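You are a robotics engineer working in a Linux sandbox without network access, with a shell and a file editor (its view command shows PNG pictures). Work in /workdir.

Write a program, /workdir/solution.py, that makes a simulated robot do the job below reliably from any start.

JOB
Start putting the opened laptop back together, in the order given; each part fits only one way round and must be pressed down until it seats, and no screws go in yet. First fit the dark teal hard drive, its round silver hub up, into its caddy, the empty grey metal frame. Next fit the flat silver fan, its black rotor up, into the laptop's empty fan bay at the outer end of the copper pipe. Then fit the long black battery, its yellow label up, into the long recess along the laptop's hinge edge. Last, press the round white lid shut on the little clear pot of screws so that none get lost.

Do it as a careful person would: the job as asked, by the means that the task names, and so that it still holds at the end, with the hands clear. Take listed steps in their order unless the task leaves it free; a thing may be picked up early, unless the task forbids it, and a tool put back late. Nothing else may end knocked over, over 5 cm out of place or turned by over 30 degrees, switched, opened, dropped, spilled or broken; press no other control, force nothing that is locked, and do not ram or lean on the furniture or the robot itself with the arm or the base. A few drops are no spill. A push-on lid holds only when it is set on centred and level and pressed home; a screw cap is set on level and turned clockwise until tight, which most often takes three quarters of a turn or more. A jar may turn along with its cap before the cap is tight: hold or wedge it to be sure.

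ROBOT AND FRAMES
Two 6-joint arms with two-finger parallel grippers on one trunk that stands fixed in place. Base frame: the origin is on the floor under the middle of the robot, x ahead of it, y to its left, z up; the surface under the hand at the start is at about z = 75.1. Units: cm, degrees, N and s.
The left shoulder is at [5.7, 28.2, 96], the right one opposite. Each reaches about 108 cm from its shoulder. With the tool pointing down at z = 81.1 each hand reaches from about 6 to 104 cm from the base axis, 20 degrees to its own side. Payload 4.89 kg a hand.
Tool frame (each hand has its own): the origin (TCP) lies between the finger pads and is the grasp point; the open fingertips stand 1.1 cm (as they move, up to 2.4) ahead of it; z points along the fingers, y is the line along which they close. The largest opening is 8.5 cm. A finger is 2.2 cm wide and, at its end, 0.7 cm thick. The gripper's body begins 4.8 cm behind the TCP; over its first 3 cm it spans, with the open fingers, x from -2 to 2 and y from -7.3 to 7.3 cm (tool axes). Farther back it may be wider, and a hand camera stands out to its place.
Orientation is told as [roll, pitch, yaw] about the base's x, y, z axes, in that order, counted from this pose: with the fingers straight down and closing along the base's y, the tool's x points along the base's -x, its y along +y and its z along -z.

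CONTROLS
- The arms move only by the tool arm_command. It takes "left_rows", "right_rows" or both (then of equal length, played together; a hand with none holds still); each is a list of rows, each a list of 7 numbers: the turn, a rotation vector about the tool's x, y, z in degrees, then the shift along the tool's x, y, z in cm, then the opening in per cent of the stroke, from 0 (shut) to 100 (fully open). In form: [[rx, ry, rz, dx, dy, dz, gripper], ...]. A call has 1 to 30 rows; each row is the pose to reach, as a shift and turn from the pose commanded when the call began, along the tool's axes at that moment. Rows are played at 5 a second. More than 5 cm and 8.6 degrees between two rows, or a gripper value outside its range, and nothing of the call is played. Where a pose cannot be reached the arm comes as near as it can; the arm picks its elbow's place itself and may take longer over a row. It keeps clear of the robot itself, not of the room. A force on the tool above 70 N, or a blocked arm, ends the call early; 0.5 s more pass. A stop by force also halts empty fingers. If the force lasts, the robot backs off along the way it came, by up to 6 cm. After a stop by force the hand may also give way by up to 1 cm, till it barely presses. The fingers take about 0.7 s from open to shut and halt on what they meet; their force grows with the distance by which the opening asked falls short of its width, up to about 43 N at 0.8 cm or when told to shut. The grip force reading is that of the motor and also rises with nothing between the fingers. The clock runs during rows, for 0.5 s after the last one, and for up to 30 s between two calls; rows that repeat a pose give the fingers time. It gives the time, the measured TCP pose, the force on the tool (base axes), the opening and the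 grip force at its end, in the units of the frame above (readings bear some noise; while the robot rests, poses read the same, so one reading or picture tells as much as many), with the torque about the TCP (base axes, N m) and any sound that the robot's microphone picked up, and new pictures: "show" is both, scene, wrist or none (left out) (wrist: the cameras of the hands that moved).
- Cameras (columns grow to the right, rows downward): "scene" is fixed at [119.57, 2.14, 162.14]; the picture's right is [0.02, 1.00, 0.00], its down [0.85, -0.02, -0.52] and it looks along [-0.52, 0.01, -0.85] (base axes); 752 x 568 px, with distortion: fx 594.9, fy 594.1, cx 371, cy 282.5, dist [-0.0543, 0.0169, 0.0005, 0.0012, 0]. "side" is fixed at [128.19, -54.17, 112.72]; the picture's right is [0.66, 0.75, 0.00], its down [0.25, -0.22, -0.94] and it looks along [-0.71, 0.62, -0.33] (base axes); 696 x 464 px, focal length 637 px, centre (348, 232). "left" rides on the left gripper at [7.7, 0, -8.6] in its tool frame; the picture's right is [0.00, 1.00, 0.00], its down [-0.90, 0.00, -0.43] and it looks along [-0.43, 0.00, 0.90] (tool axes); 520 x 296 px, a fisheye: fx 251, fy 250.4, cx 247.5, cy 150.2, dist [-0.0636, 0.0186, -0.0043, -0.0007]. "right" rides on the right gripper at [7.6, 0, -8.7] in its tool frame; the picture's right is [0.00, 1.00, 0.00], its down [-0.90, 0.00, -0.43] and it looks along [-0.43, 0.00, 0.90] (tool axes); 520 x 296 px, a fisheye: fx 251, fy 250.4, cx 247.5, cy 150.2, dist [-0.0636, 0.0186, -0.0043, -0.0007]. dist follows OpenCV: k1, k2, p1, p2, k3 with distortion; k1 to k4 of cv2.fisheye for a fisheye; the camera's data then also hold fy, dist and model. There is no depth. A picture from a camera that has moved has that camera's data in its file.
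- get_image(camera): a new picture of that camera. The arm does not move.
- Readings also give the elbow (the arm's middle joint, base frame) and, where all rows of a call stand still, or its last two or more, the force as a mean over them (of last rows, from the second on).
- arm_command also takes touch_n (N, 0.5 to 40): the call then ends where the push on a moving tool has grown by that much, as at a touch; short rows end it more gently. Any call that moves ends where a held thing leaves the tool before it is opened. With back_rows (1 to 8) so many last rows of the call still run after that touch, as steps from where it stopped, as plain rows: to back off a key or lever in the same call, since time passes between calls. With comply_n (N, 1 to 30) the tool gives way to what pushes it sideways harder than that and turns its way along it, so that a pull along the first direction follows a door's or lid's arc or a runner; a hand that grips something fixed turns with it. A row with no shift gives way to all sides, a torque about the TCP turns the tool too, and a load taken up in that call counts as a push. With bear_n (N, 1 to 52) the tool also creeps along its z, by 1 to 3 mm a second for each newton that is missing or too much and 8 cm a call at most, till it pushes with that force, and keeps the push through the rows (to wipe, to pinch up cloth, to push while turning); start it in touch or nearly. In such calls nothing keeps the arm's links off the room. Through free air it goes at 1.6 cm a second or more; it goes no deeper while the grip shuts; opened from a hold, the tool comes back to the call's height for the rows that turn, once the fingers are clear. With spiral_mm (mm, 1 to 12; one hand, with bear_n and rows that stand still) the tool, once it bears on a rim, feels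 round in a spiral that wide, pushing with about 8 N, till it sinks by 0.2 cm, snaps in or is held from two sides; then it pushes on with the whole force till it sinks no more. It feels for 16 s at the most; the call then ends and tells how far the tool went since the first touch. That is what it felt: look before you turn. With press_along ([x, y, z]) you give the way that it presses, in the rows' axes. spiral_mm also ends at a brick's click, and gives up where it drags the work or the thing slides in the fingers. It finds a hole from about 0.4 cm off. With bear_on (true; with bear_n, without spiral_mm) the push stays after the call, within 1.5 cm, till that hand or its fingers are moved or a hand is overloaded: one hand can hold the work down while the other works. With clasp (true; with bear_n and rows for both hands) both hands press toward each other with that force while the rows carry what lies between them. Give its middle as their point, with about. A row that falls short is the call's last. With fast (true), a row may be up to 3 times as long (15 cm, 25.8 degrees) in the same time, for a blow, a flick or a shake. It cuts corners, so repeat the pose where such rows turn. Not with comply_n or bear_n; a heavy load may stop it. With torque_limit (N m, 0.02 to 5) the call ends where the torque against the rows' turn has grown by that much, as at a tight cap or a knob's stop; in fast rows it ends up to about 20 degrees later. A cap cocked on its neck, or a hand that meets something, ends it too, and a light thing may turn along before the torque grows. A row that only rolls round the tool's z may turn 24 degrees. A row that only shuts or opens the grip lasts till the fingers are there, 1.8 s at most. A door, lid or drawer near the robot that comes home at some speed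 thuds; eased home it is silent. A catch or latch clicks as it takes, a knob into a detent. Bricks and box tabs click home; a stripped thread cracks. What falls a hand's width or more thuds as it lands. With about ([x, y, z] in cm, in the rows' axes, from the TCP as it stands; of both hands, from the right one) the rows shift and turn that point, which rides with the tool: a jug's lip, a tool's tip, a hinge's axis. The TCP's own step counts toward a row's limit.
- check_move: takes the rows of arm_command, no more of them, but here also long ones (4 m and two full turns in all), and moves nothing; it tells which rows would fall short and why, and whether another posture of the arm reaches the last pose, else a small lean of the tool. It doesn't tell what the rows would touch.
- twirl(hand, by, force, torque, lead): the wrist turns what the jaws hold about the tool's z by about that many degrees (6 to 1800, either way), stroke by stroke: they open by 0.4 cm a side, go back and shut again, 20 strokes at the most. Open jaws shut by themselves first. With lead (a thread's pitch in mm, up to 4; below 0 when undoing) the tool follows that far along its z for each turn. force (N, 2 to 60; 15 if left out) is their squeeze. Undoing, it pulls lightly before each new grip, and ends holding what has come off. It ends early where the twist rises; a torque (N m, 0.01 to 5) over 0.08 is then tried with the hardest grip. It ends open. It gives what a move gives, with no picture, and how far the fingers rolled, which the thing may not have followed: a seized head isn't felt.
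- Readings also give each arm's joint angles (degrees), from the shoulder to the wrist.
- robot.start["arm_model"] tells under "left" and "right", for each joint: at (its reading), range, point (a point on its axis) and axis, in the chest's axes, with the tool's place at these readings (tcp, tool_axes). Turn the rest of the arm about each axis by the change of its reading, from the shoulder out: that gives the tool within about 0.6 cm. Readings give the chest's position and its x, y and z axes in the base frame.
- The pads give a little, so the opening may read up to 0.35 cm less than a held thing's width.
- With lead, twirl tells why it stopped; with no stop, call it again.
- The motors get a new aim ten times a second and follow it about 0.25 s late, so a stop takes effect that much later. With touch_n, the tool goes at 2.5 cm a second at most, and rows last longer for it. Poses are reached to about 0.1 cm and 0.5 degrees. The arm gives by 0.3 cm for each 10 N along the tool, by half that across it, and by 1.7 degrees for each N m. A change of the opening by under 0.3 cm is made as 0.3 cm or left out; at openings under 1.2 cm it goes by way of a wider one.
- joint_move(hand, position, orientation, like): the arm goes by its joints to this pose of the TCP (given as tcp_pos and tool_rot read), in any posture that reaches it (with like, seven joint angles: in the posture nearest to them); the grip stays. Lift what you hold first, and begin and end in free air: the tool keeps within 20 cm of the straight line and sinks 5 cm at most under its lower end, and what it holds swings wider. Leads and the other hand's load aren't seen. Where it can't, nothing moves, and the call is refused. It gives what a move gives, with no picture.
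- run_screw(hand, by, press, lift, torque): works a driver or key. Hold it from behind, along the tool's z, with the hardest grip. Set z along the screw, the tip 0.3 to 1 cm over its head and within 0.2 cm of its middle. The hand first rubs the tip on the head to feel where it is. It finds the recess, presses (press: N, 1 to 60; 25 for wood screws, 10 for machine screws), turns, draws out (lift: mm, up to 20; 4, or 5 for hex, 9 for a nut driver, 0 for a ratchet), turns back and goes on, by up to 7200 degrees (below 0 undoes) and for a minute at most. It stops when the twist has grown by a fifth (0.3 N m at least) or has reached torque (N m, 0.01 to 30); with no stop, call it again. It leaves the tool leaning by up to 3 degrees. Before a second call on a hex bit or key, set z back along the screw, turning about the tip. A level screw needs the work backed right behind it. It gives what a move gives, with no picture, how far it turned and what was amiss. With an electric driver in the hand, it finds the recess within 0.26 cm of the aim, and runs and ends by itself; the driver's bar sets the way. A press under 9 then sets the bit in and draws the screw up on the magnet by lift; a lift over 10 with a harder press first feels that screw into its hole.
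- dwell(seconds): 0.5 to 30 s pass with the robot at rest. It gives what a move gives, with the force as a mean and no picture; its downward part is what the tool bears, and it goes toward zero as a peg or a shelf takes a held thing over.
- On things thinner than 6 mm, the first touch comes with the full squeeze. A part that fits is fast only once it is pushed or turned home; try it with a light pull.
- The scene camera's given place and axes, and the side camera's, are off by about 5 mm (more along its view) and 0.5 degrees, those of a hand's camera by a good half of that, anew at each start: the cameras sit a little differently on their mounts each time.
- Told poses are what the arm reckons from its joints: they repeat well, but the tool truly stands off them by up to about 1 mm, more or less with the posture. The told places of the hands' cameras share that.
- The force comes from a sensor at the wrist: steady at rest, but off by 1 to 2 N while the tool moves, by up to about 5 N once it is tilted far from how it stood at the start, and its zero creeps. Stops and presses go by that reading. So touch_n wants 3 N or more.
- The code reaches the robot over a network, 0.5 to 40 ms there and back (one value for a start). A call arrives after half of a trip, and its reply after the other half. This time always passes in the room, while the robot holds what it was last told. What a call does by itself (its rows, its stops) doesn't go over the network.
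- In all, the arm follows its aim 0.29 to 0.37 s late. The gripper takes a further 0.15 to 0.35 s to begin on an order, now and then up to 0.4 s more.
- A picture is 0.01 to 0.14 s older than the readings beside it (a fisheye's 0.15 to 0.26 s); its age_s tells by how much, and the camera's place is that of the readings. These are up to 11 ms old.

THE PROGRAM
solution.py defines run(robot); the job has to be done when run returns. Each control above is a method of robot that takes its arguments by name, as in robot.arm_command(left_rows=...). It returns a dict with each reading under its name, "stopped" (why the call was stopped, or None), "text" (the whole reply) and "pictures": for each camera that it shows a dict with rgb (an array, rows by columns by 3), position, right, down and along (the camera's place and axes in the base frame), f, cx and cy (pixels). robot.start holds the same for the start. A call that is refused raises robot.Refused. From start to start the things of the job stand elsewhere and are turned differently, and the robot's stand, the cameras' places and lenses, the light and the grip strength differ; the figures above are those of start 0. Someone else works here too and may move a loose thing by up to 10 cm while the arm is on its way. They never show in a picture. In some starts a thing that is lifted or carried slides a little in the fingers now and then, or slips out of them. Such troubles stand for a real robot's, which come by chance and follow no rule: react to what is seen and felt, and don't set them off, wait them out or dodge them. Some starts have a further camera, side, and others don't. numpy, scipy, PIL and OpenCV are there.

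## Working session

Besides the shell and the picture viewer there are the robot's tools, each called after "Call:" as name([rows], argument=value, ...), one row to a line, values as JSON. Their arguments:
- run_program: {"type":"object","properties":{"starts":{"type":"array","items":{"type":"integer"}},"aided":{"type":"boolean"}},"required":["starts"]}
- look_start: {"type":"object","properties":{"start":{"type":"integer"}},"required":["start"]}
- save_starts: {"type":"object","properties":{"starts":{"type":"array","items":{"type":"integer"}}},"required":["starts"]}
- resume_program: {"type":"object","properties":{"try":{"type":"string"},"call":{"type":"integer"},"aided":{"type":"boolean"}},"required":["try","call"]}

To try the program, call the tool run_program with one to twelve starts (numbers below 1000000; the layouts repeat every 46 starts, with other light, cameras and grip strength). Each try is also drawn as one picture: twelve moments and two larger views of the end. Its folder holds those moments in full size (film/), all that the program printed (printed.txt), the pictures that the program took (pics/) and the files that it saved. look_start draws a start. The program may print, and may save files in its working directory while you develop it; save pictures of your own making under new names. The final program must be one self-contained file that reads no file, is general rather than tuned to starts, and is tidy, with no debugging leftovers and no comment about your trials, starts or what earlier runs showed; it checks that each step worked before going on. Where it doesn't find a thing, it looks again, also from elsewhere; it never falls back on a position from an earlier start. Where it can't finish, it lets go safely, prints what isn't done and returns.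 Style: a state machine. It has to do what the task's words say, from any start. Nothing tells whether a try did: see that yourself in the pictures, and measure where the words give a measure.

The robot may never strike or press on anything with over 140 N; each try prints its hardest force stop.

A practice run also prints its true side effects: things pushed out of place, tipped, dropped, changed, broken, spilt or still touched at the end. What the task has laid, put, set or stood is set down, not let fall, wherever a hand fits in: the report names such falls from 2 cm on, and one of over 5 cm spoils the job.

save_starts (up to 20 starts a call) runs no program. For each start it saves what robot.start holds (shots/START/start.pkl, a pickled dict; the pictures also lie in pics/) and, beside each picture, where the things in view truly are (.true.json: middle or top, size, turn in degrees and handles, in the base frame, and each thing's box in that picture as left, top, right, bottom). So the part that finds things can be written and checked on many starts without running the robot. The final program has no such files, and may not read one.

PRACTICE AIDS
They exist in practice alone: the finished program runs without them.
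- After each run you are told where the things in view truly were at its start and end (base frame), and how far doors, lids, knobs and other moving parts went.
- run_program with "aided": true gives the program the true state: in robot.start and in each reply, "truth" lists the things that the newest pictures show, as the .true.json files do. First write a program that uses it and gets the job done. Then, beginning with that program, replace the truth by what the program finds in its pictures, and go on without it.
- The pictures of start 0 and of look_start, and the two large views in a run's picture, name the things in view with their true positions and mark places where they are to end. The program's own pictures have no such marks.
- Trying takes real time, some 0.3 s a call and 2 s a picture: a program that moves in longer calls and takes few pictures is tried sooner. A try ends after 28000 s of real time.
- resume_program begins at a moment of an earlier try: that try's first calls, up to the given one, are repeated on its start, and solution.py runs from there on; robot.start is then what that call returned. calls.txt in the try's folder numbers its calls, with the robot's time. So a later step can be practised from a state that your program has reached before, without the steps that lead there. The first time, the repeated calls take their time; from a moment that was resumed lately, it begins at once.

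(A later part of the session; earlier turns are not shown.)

View /workdir/tmp/a.png

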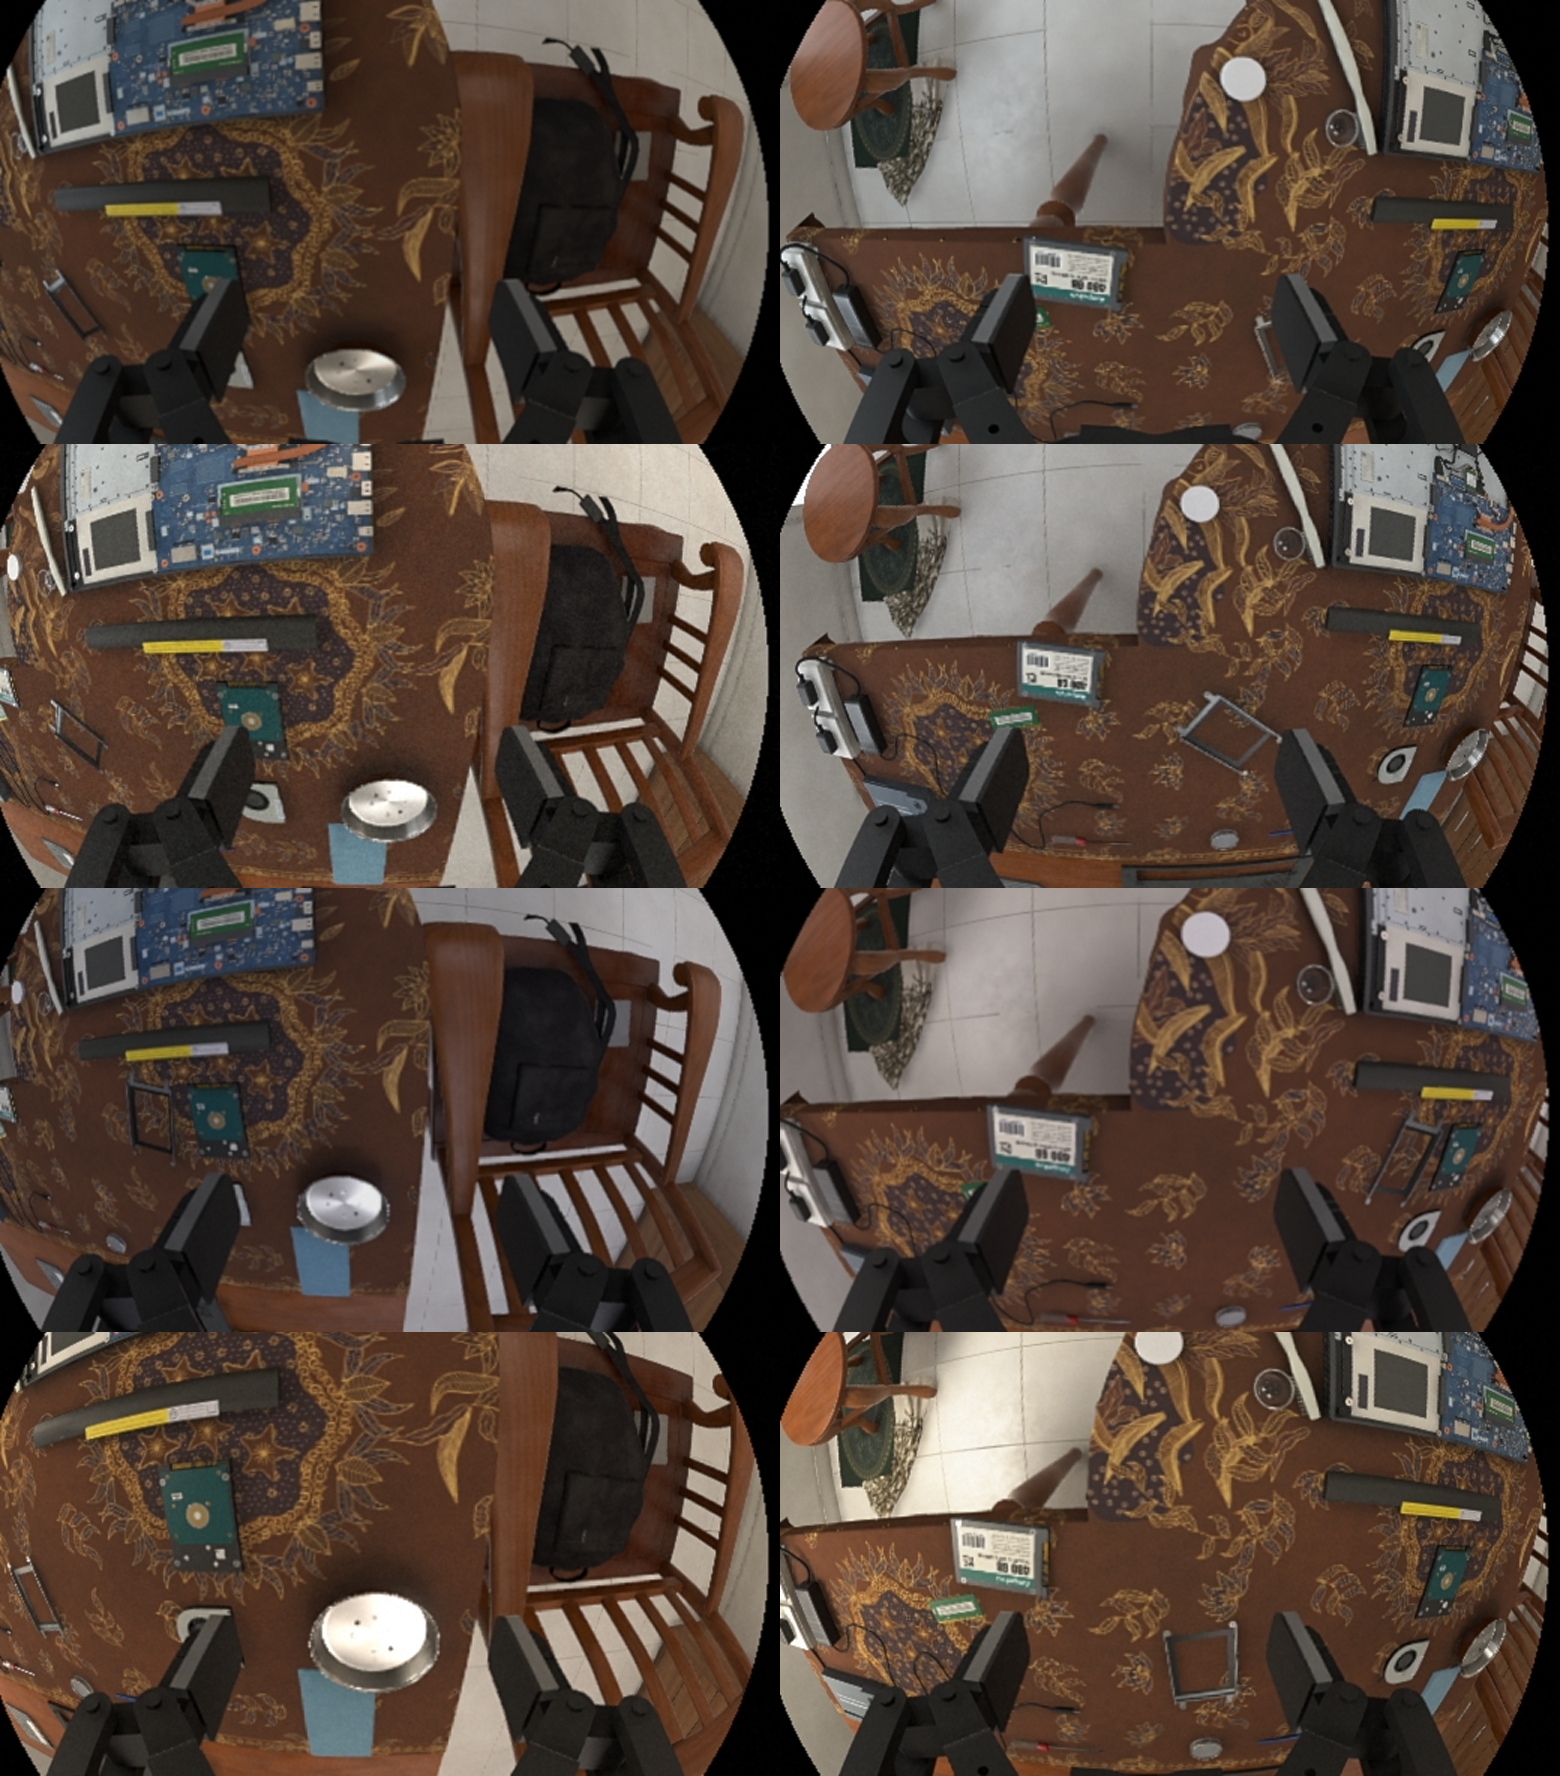

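```bash
cd /workdir; mkdir -p dev; cat > dev/base.py <<'E'
import numpy as np, cv2, pickle, time
from scipy.spatial.transform import Rotation as Rot
DOWN=np.diag([-1.,1.,-1.])
def rpy2R(r): return Rot.from_euler('xyz',r,degrees=True).as_matrix()@DOWN
def toolR(yaw,tilt=0.):
    return rpy2R([0,0,yaw])@Rot.from_euler('y',tilt,degrees=True).as_matrix()
class Arm:
    def __init__(s,robot,side):
        s.robot=robot;s.side=side;s.grip=100.;s.upd(robot.start)
    def upd(s,r):
        s.r=r;s.p=np.array(r[s.side+'_tcp_pos'],float);s.R=rpy2R(r[s.side+'_tool_rot'])
        s.F=np.array(r[s.side+'_wrist_force']);s.w=r[s.side+'_grip_width']
    def rows(s,p,R,grip,step=4.5,turn=8.):
        d=s.R.T@(np.array(p,float)-s.p); rv=np.degrees(Rot.from_matrix(s.R.T@R).as_rotvec())
        n=int(max(1,np.ceil(np.linalg.norm(d)/step),np.ceil(np.linalg.norm(rv)/turn)))
        return [[*map(float,rv*k/n),*map(float,d*k/n),float(grip)] for k in range(1,n+1)]
    def go(s,p,R=None,grip=None,step=4.5,hold=0,**kw):
        if grip is not None: s.grip=grip
        if R is None: R=s.R
        while True:
            rows=s.rows(p,R,s.grip,step)
            rows+= [rows[-1]]*hold
            r=s.robot.arm_command(**{s.side+'_rows':rows[:30]},**kw); s.upd(r)
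            if len(rows)<=30 or r['stopped']: return r
    def pic(s):
        r=s.robot.get_image(camera=s.side); return r['pictures'][s.side]
def truth(r): return {t['name']:t for t in r.get('truth',[])} if isinstance(r.get('truth'),list) else r.get('truth')
E
cat > dev/explore1.py <<'E'
def run(robot):
    L=Arm(robot,'left');Rr=Arm(robot,'right')
    T=truth(robot.start); print(type(robot.start['truth']))
    shots=[]
    def snap(A,tag):
        r=robot.get_image(camera=A.side); p=r['pictures'][A.side]
        shots.append(dict(tag=tag,pic=p,p=A.p.copy(),R=A.R.copy(),side=A.side,truth=r.get('truth')))
        print(len(shots)-1,tag,A.p,A.r[A.side+'_tool_rot'],A.r[A.side+'_joint angles'],A.r['stopped'],A.r['time'])
    def view(A,tag,c,h,yaw,tilt=0.,back=5.):
        R=toolR(yaw,tilt)
        u=np.array([np.cos(np.radians(yaw)),np.sin(np.radians(yaw)),0])
        cam=np.array([c[0],c[1],75.1+h])-u*back
        p=cam-R@np.array([7.65,0,-8.6])
        r=A.go(p,R,hold=1)
        if len(shots)<2: print(r['text'])
        snap(A,tag)
    Rr.go([45,-45,100],toolR(0))
    lap=np.array(T['opened laptop']['centre'])
    for yaw in (0,90,-90): view(L,'drive',T['hard drive']['centre'],15,yaw,back=4)
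    for yaw in (-90,0,90): view(L,'fan',T['laptop fan']['centre'],14,yaw,back=4)
    b=np.array(T['laptop battery']['centre'])
    for dy in (9,0,-9): view(L,'bat',b+[0,dy,0],14,0,back=4)
    for dy in (-12,-4,4,12): view(L,'recess',lap+[-9,dy,0],15,0,back=4)
    for yaw in (0,90,-90,-150): view(L,'bay',lap+[-5,11,0],15,yaw,back=4)
    view(L,'laptop',lap,30,0,back=8)
    for yaw in (-90,): 
        for dy in (14,-14): view(L,'recessend',lap+[-10,dy,0],15,yaw,back=4)
    L.go([50,40,100],toolR(0))
    Rr.go([70,-10,95],toolR(0))
    for yaw in (0,90,-90): view(Rr,'caddy',T['drive caddy']['centre'],15,yaw,back=4)
    for yaw in (-90,0,90): view(Rr,'pot',T['screw pot']['centre'],14,yaw,back=5)
    for yaw in (0,): view(Rr,'lid',T['screw pot lid']['centre'],13,yaw,back=5)
    pickle.dump(shots,open('shots.pkl','wb'))
E
cat dev/base.py dev/explore1.py > solution.py
```

```text
(no output)
```

Call:
run_program(starts=[3], aided=true)

```text
start 3: the program ran to its end; ended at 83 s after 57 calls; force stops 0; side effects: none; picture: runs/005_start3/film.png
truly, at the start (base frame, cm): drive caddy middle [90.4, -3.8, 75.4], turned -155.0 degrees; opened laptop middle [54.6, 18.3, 76.5], turned -89.0 degrees; screw pot middle [65.3, -4.0, 76.1], turned -90.0 degrees; screw pot lid middle [62.0, -13.0, 75.4], turned -90.0 degrees; solid state drive middle [80.5, -28.0, 75.4], turned -98.0 degrees; 4 GB memory module middle [60.9, 26.2, 76.6], turned -89.0 degrees; toothbrush middle [59.9, -3.3, 75.8], turned 23.0 degrees; copper heat sink middle [52.3, 29.5, 76.6], turned -89.0 degrees; hard drive middle [84.0, 23.0, 75.4], turned 0.0 degrees; wireless card middle [51.8, 23.1, 76.7], turned -89.0 degrees; laptop battery middle [73.6, 16.4, 75.5],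 turned -90.0 degrees; 8 GB memory module middle [87.0, -35.0, 75.2], turned -78.0 degrees; steel parts dish middle [95.0, 38.0, 76.6], turned -90.0 degrees; laptop screen lid middle [54.7, 18.3, 75.3], turned to -0.0 degrees (shut 0.0, open 130.0); fan rotor middle [96.0, 21.0, 75.4], turned to 0.0 degrees (shut 0.0, open 360.0); laptop fan middle [96.6, 20.8, 75.4], turned -90.0 degrees
truly, at the end (base frame, cm): drive caddy middle [90.4, -3.8, 75.4], turned -155.0 degrees; opened laptop middle [54.6, 18.3, 76.5], turned -89.0 degrees; screw pot middle [65.3, -4.0, 76.1], turned -90.0 degrees; screw pot lid middle [62.0, -13.0, 75.4], turned -90.0 degrees; cover screw middle [65.6, -3.4, 75.7], turned -10.0 degrees; toothbrush middle [59.9, -3.3, 75.8], turned 23.0 degrees; solid state drive middle [80.5, -28.0, 75.4], turned -98.0 degrees; copper heat sink middle [52.3, 29.5, 76.6], turned -89.0 degrees; wireless card middle [51.8, 23.1, 76.7], turned -89.0 degrees; 4 GB memory module middle [60.9, 26.2, 76.6], turned -89.0 degrees; laptop battery middle [73.6, 16.4, 75.5], turned -90.0 degrees; 8 GB memory module middle [87.0, -35.0, 75.2], turned -78.0 degrees; laptop screen lid middle [54.7, 18.3, 75.3], turned to -0.0 degrees (shut 0.0, open 130.0); laptop charging plug middle [101.5, -23.9, 75.5], turned 0.0 degrees; hard drive middle [84.0, 23.0, 75.4], turned 0.0 degrees
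truly, parts that move: laptop screen lid turns from 0 (shut) to 130 (open) degrees: -0 at the start, -0 to -0 on the way, -0 at the end; fan rotor turns from 0 (shut) to 360 (open) degrees: 0 at the start, 0 to 0 on the way, 0 at the end
116.0, 90.0, 91.4] None 8.3
2 drive [83.95 19.27 81.49] [-0.2, -0.1, -90.1] [6.7, 53.5, 0.0, 59.8, 113.1, 89.9, -83.3] None 13.9
3 fan [94.86 17.48 80.55] [0.0, -0.1, -90.0] [7.0, 82.3, 0.0, 3.2, 85.5, 89.9, -83.0] None 15.3
4 fan [95.19 17.84 80.64] [0.5, -0.3, -82.5] [6.8, 82.0, 0.0, 3.9, 86.4, 89.8, -75.8] None 16.5
5 fan [96.53 24.41 80.49] [-0.1, -0.3, 90.1] [2.7, 83.4, 0.0, 1.1, 84.6, 90.3, 92.8] None 21.8
6 bat [77.29 25.5  80.56] [-0.4, 0.1, 0.2] [2.4, 43.8, 0.0, 80.2, 123.9, 89.6, 2.6] None 25.2
7 bat [77.25 16.33 80.37] [0.3, 0.1, -0.2] [9.7, 47.0, 0.0, 74.2, 121.2, 90.3, 9.5] None 26.7
8 bat [77.17  7.4  80.54] [0.0, -0.2, -0.2] [16.2, 51.1, 0.0, 66.2, 117.4, 90.1, 16.0] None 28.1
9 recess [49.34  6.17 81.63] [0.0, 0.0, 0.2] [25.8, 24.9, 0.0, 112.1, 137.0, 90.0, 26.0] None 30.4
10 recess [49.21 14.36 81.48] [0.0, 0.1, 0.2] [17.4, 20.0, 0.0, 120.4, 140.4, 89.9, 17.6] None 31.8
11 recess [49.3  22.24 81.5 ] [0.0, 0.0, -0.3] [8.2, 16.2, 0.0, 126.4, 142.5, 90.0, 7.8] None 33.2
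12 recess [49.24 30.32 81.51] [0.0, 0.0, 0.1] [-2.3, 13.1, 0.0, 130.8, 143.9, 90.0, -2.2] None 34.5
13 bay [53.2  29.3  81.45] [0.1, 0.1, 0.1] [-0.8, 17.6, 0.0, 124.3, 141.8, 90.1, -0.7] None 35.7
14 bay [49.68 32.98 81.48] [-0.2, 0.1, 89.9] [-5.9, 12.9, 0.0, 131.3, 144.3, 89.8, 84.0] None 39.0
15 bay [49.56 25.66 81.5 ] [0.0, 0.1, -90.0] [3.9, 15.0, 0.0, 128.1, 143.1, 90.1, -86.2] None 44.6
16 bay [46.46 27.44 81.54] [0.2, 0.0, -150.0] [1.5, 11.0, 0.0, 133.7, 144.8, 89.9, -148.5] None 47.1
17 laptop [54.32 18.29 96.48] [0.1, 0.0, 0.2] [11.7, 9.4, 0.0, 106.7, 116.0, 90.1, 11.9] None 51.9
18 recessend [44.56 28.65 81.57] [-0.3, -0.2, -90.0] [-0.2, 8.5, 0.0, 136.8, 145.0, 89.8, -90.2] None 55.3
19 recessend [44.49  0.64 81.34] [0.1, 0.3, -90.4] [33.5, 25.6, 0.0, 111.7, 137.2, 90.3, -56.9] None 57.6
20 caddy [89.98 -4.88 83.7 ] [0.0, 0.0, 0.0] [15.4, 80.4, 0.0, 2.6, 83.0, 90.0, 15.5] None 65.7
21 caddy [89.83 -3.99 83.24] [0.1, -0.4, 18.7] [16.0, 81.3, 0.0, 1.5, 83.2, 89.9, -2.7] None 67.1
22 caddy [90.48 -7.44 81.42] [-0.1, -0.2, -89.8] [13.8, 75.7, 0.0, 15.6, 91.1, 90.1, 103.7] None 70.8
23 pot [65.21 -6.59 80.47] [0.1, 0.2, -90.3] [19.6, 39.2, 0.0, 89.1, 128.4, 89.9, 109.9] None 73.0
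24 pot [68.02 -3.98 80.49] [-0.1, 0.2, 0.1] [20.9, 43.5, 0.0, 80.9, 124.1, 90.0, 20.8] None 76.3
25 pot [65.32 -1.34 80.56] [-0.2, -0.2, 89.9] [23.7, 42.3, 0.0, 83.2, 125.7, 89.9, -66.2] None 79.7
26 lid [ 64.62 -13.07  79.53] [0.1, -0.2, -0.1] [14.4, 36.2, 0.0, 96.6, 133.0, 89.9, 14.5] None 83.0
```

```bash
cd /workdir; ls runs/005_start3 runs/005_start3/pics | head -30; head -30 runs/005_start3/printed.txt; cat > dev/viz.py <<'E'
import cv2,numpy as np,pickle
def sheet(ims,cols):
    h=max(i.shape[0] for i in ims);w=max(i.shape[1] for i in ims)
    rows=(len(ims)+cols-1)//cols
    S=np.zeros((rows*h,cols*w,3),np.uint8)
    for k,i in enumerate(ims):
        if i.ndim==2: i=np.dstack([i]*3)
        S[k//cols*h:k//cols*h+i.shape[0],k%cols*w:k%cols*w+i.shape[1]]=i
    return S
def save(n,rgb): cv2.imwrite(n,np.ascontiguousarray(np.clip(rgb,0,255).astype(np.uint8)[...,::-1]))
def up(im,f): return cv2.resize(im,None,fx=f,fy=f,interpolation=cv2.INTER_CUBIC)
def gam(im,g=0.7): return (255*(np.clip(im,0,255)/255.)**g).astype(np.uint8)
def lab(im,t):
    im=np.ascontiguousarray(im); cv2.putText(im,str(t),(4,16),0,.55,(255,255,0),1,cv2.LINE_AA); return im
E
python3 - <<'E'
import sys; sys.path.insert(0,'dev')
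from viz import *
S=pickle.load(open('runs/005_start3/shots.pkl','rb'))
save('tmp/a.png',sheet([lab(up(gam(S[i]['pic']['rgb'][:,60:440]),2),i) for i in (0,2,20,22,3,5)],2))
E
```

```text
runs/005_start3:
calls.txt
film
film.png
pics
printed.txt
shots.pkl
solution.py

runs/005_start3/pics:
000_left.json
000_left.png
000_right.json
000_right.png
000_scene.json
000_scene.png
000_side.json
000_side.png
003_left.json
003_left.png
006_left.json
006_left.png
009_left.json
009_left.png
011_left.json
011_left.png
013_left.json
013_left.png
016_left.json
016_left.png
<class 'list'>
time: 4.9
left_tcp_pos: [87.64, 22.98, 81.47]
left_tool_rot: [0.0, 0.0, 0.0]
left_wrist_force: [-0.2, -0.1, 0.3]
left_moment: [0.01, -0.03, 0.01]
left_grip_width: 8.53
left_grasp_force: 0.1
left_joint angles: [3.9, 57.4, 0.0, 52.2, 109.6, 90.0, 3.9]
left_elbow: [41.7, 38.9, 118.9]
right_tcp_pos: [44.96, -44.98, 99.97]
right_tool_rot: [0.0, 0.0, -0.1]
right_wrist_force: [-0.3, -0.5, 0.0]
right_moment: [0.06, -0.05, -0.03]
right_grip_width: 8.53
right_grasp_force: 0.1
right_joint angles: [-24.4, -14.0, 0.0, 123.4, 109.5, 90.0, -24.4]
right_elbow: [-3.09, -37.09, 137.18]
left joints allow a turn about the tool's z of: [180.0, -170.0]
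chest position: [-0.01, 0.01, 96.0]
chest axes: [[1.0, -0.0001, 0.0], [0.0001, 1.0, 0.0], [0.0, 0.0, 1.0]]
0 drive [87.64 22.98 81.47] [0.0, 0.0, 0.0] [3.9, 57.4, 0.0, 52.2, 109.6, 90.0, 3.9] None 4.9
time: 8.3
left_tcp_pos: [84.04, 26.7, 81.53]
left_tool_rot: [-0.2, 0.0, 90.0]
left_wrist_force: [0.4, -0.2, 0.4]
left_moment: [0.04, 0.06, 0.0]
left_grip_width: 8.53
left_grasp_force: 0.0
left_joint angles: [1.4, 51.0, 0.0, 64.8, 116.0, 90.0, 91.4]
```

View /workdir/tmp/a.png

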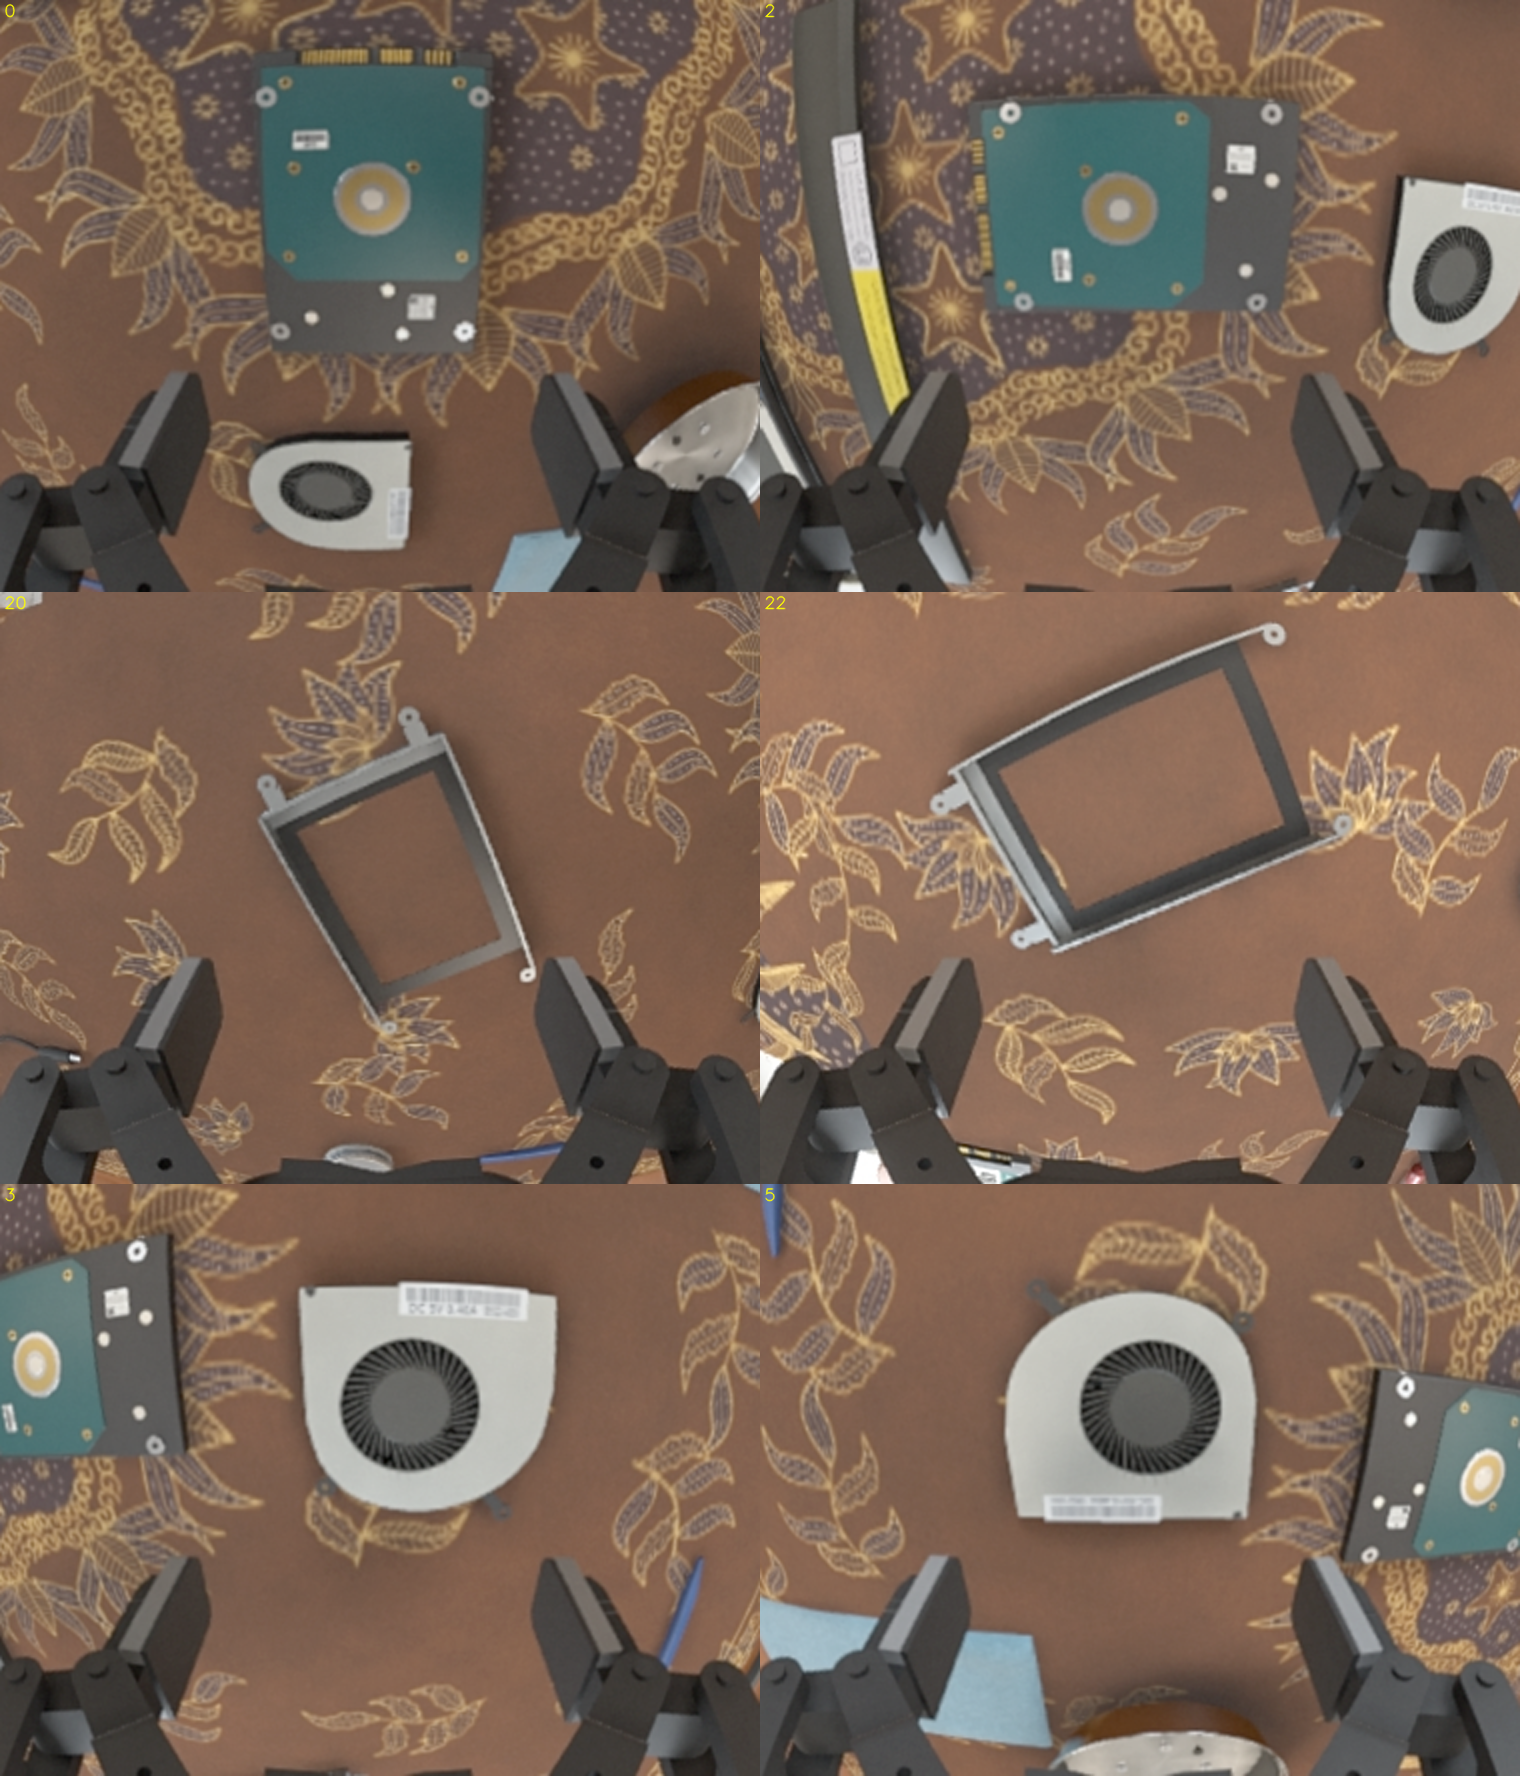

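```bash
cd /workdir; cat >> dev/viz.py <<'E'
def project(pic,P):
    d=np.asarray(P,float)-np.asarray(pic['position'])
    x,y,z=d@np.asarray(pic['right']),d@np.asarray(pic['down']),d@np.asarray(pic['along'])
    k=pic.get('dist')
    if pic.get('model')=='fisheye':
        r=np.hypot(x,y)+1e-9; t=np.arctan2(r,z); t2=t*t
        s=t*(1+t2*(k[0]+t2*(k[1]+t2*(k[2]+t2*k[3]))))/r
        a,b=x*s,y*s
    else:
        a,b=x/z,y/z
        if k is not None:
            r2=a*a+b*b; g=1+r2*(k[0]+r2*(k[1]+r2*k[4]))
            a,b=a*g+2*k[2]*a*b+k[3]*(r2+2*a*a),b*g+k[2]*(r2+2*b*b)+2*k[3]*a*b
    return pic['f']*a+pic['cx'],pic.get('fy',pic['f'])*b+pic['cy']
def ortho(pic,c,yaw,z,ext,res,grid=False):
    "image right = local +x, image up = local +y"
    xs=np.arange(ext[0],ext[1],res)+res/2; ys=np.arange(ext[3],ext[2],-res)-res/2
    X,Y=np.meshgrid(xs,ys); a=np.radians(yaw)
    P=np.dstack([c[0]+X*np.cos(a)-Y*np.sin(a),c[1]+X*np.sin(a)+Y*np.cos(a),np.full_like(X,z)])
    u,v=project(pic,P)
    im=cv2.remap(pic['rgb'],u.astype(np.float32),v.astype(np.float32),cv2.INTER_CUBIC)
    return im
def ticks(im,ext,res,step=1):
    im=np.ascontiguousarray(im)
    for x in np.arange(np.ceil(ext[0]),ext[1],step):
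        u=int(round((x-ext[0])/res)); cv2.line(im,(u,0),(u,6),(0,255,255)); cv2.putText(im,'%d'%x,(u-5,18),0,.35,(0,255,255),1)
        for y in np.arange(np.ceil(ext[2]),ext[3],step):
            v=int(round((ext[3]-y)/res)); im[max(v-1,0):v+1,max(u-1,0):u+1]=(0,255,255)
    for y in np.arange(np.ceil(ext[2]),ext[3],step):
        v=int(round((ext[3]-y)/res)); cv2.line(im,(0,v),(6,v),(0,255,255)); cv2.putText(im,'%d'%y,(8,v+4),0,.35,(0,255,255),1)
    return im
E
python3 - <<'E'
import sys; sys.path.insert(0,'dev')
from viz import *
S=pickle.load(open('runs/005_start3/shots.pkl','rb'))
save('tmp/a.png',sheet([lab(up(gam(S[i]['pic']['rgb'][:,30:470]),2),i) for i in (9,11,13,15,18,19)],2))
E
```

```text
(no output)
```

View /workdir/tmp/a.png

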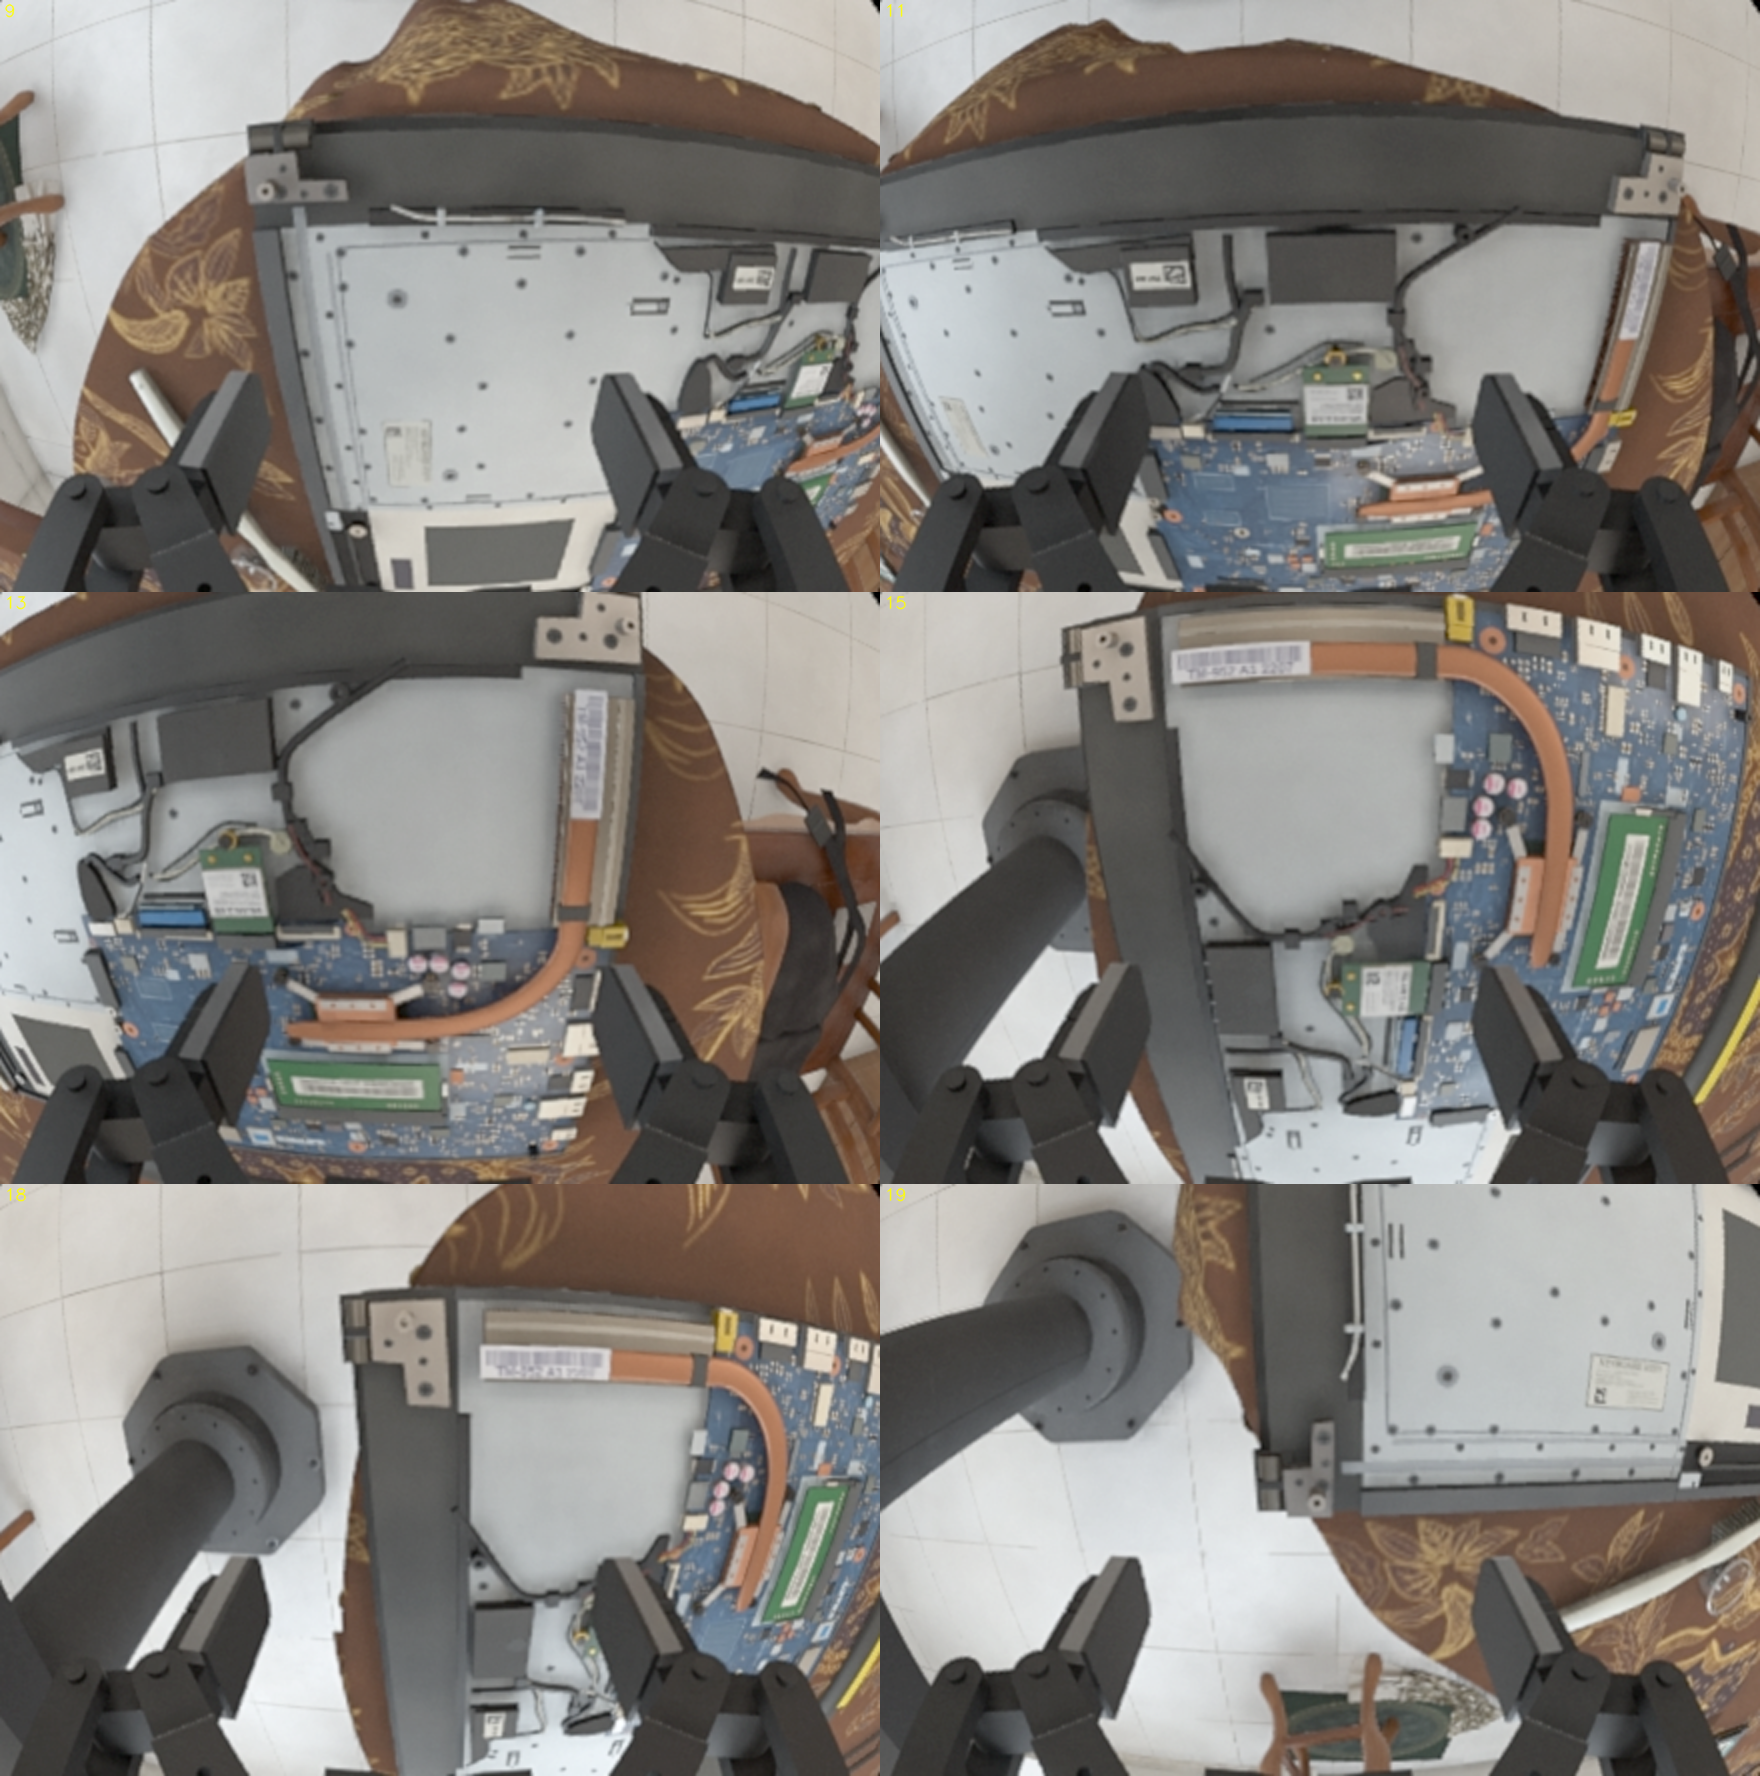

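```bash
cd /workdir; python3 - <<'E'
import sys; sys.path.insert(0,'dev')
from viz import *
S=pickle.load(open('runs/005_start3/shots.pkl','rb'))
a=sheet([lab(up(gam(S[i]['pic']['rgb'][30:190,30:470],.6),3),i) for i in (6,8)],1)
b=sheet([lab(up(gam(S[i]['pic']['rgb'][65:175,193:303]),3),i) for i in (23,24,25,26)],4)
save('tmp/a.png',np.vstack([a,b]))
import json,glob
for s in S[23:27]:
    for t in s['truth']:
        if 'screw' in t['name']: print(t)
E
```

```text
{'name': 'screw pot', 'centre': [65.3, -4.0, 76.1], 'size': [3.1, 2.9, 2.1], 'yaw': -90.0, 'tilt': 0, 'foot_top_z': [75.1, 77.2]}
{'name': 'drive bay screw', 'centre': [65.5, -4.6, 75.7], 'size': [0.5, 0.5, 0.4], 'yaw': -90.0, 'tilt': 180, 'foot_top_z': [75.5, 75.8]}
{'name': 'cover screw', 'centre': [64.8, -4.3, 75.7], 'size': [0.5, 0.5, 0.4], 'yaw': 70.0, 'tilt': 180, 'foot_top_z': [75.5, 75.8]}
{'name': 'cover screw', 'centre': [65.3, -4.0, 75.7], 'size': [0.5, 0.5, 0.4], 'yaw': 110.0, 'tilt': 180, 'foot_top_z': [75.5, 75.8]}
{'name': 'cover screw', 'centre': [64.9, -3.5, 75.7], 'size': [0.5, 0.5, 0.4], 'yaw': 30.0, 'tilt': 180, 'foot_top_z': [75.5, 75.8]}
{'name': 'cover screw', 'centre': [65.6, -3.4, 75.7], 'size': [0.5, 0.5, 0.4], 'yaw': -10.0, 'tilt': 180, 'foot_top_z': [75.5, 75.8]}
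{'name': 'screw pot lid', 'centre': [62.0, -13.0, 75.4], 'size': [3.7, 3.7, 0.8], 'yaw': -90.0, 'tilt': 0, 'foot_top_z': [75.1, 75.8]}
{'name': 'screw pot', 'centre': [65.3, -4.0, 76.1], 'size': [3.1, 2.9, 2.1], 'yaw': -90.0, 'tilt': 0, 'foot_top_z': [75.1, 77.2]}
{'name': 'cover screw', 'centre': [65.6, -3.4, 75.7], 'size': [0.5, 0.5, 0.4], 'yaw': -10.0, 'tilt': 180, 'foot_top_z': [75.5, 75.8]}
{'name': 'drive bay screw', 'centre': [65.5, -4.6, 75.7], 'size': [0.5, 0.5, 0.4], 'yaw': -90.0, 'tilt': 180, 'foot_top_z': [75.5, 75.8]}
{'name': 'cover screw', 'centre': [65.3, -4.0, 75.7], 'size': [0.5, 0.5, 0.4], 'yaw': 110.0, 'tilt': 180, 'foot_top_z': [75.5, 75.8]}
{'name': 'cover screw', 'centre': [64.9, -3.5, 75.7], 'size': [0.5, 0.5, 0.4], 'yaw': 30.0, 'tilt': 180, 'foot_top_z': [75.5, 75.8]}
{'name': 'cover screw', 'centre': [64.8, -4.3, 75.7], 'size': [0.5, 0.5, 0.4], 'yaw': 70.0, 'tilt': 180, 'foot_top_z': [75.5, 75.8]}
{'name': 'screw pot lid', 'centre': [62.0, -13.0, 75.4], 'size': [3.7, 3.7, 0.8], 'yaw': -90.0, 'tilt': 0, 'foot_top_z': [75.1, 75.8]}
{'name': 'screw pot', 'centre': [65.3, -4.0, 76.1], 'size': [3.1, 2.9, 2.1], 'yaw': -90.0, 'tilt': 0, 'foot_top_z': [75.1, 77.2]}
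{'name': 'cover screw', 'centre': [65.3, -4.0, 75.7], 'size': [0.5, 0.5, 0.4], 'yaw': 110.0, 'tilt': 180, 'foot_top_z': [75.5, 75.8]}
{'name': 'drive bay screw', 'centre': [66.0, -4.1, 75.7], 'size': [0.5, 0.5, 0.4], 'yaw': -50.0, 'tilt': 180, 'foot_top_z': [75.5, 75.8]}
{'name': 'cover screw', 'centre': [64.8, -4.3, 75.7], 'size': [0.5, 0.5, 0.4], 'yaw': 70.0, 'tilt': 180, 'foot_top_z': [75.5, 75.8]}
{'name': 'drive bay screw', 'centre': [65.5, -4.6, 75.7], 'size': [0.5, 0.5, 0.4], 'yaw': -90.0, 'tilt': 180, 'foot_top_z': [75.5, 75.8]}
{'name': 'screw pot lid', 'centre': [62.0, -13.0, 75.4], 'size': [3.7, 3.7, 0.8], 'yaw': -90.0, 'tilt': 0, 'foot_top_z': [75.1, 75.8]}
{'name': 'screw pot', 'centre': [65.3, -4.0, 76.1], 'size': [3.1, 2.9, 2.1], 'yaw': -90.0, 'tilt': 0, 'foot_top_z': [75.1, 77.2]}
{'name': 'screw pot lid', 'centre': [62.0, -13.0, 75.4], 'size': [3.7, 3.7, 0.8], 'yaw': -90.0, 'tilt': 0, 'foot_top_z': [75.1, 75.8]}
{'name': 'cover screw', 'centre': [64.9, -3.5, 75.7], 'size': [0.5, 0.5, 0.4], 'yaw': 30.0, 'tilt': 180, 'foot_top_z': [75.5, 75.8]}
{'name': 'cover screw', 'centre': [65.6, -3.4, 75.7], 'size': [0.5, 0.5, 0.4], 'yaw': -10.0, 'tilt': 180, 'foot_top_z': [75.5, 75.8]}
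```

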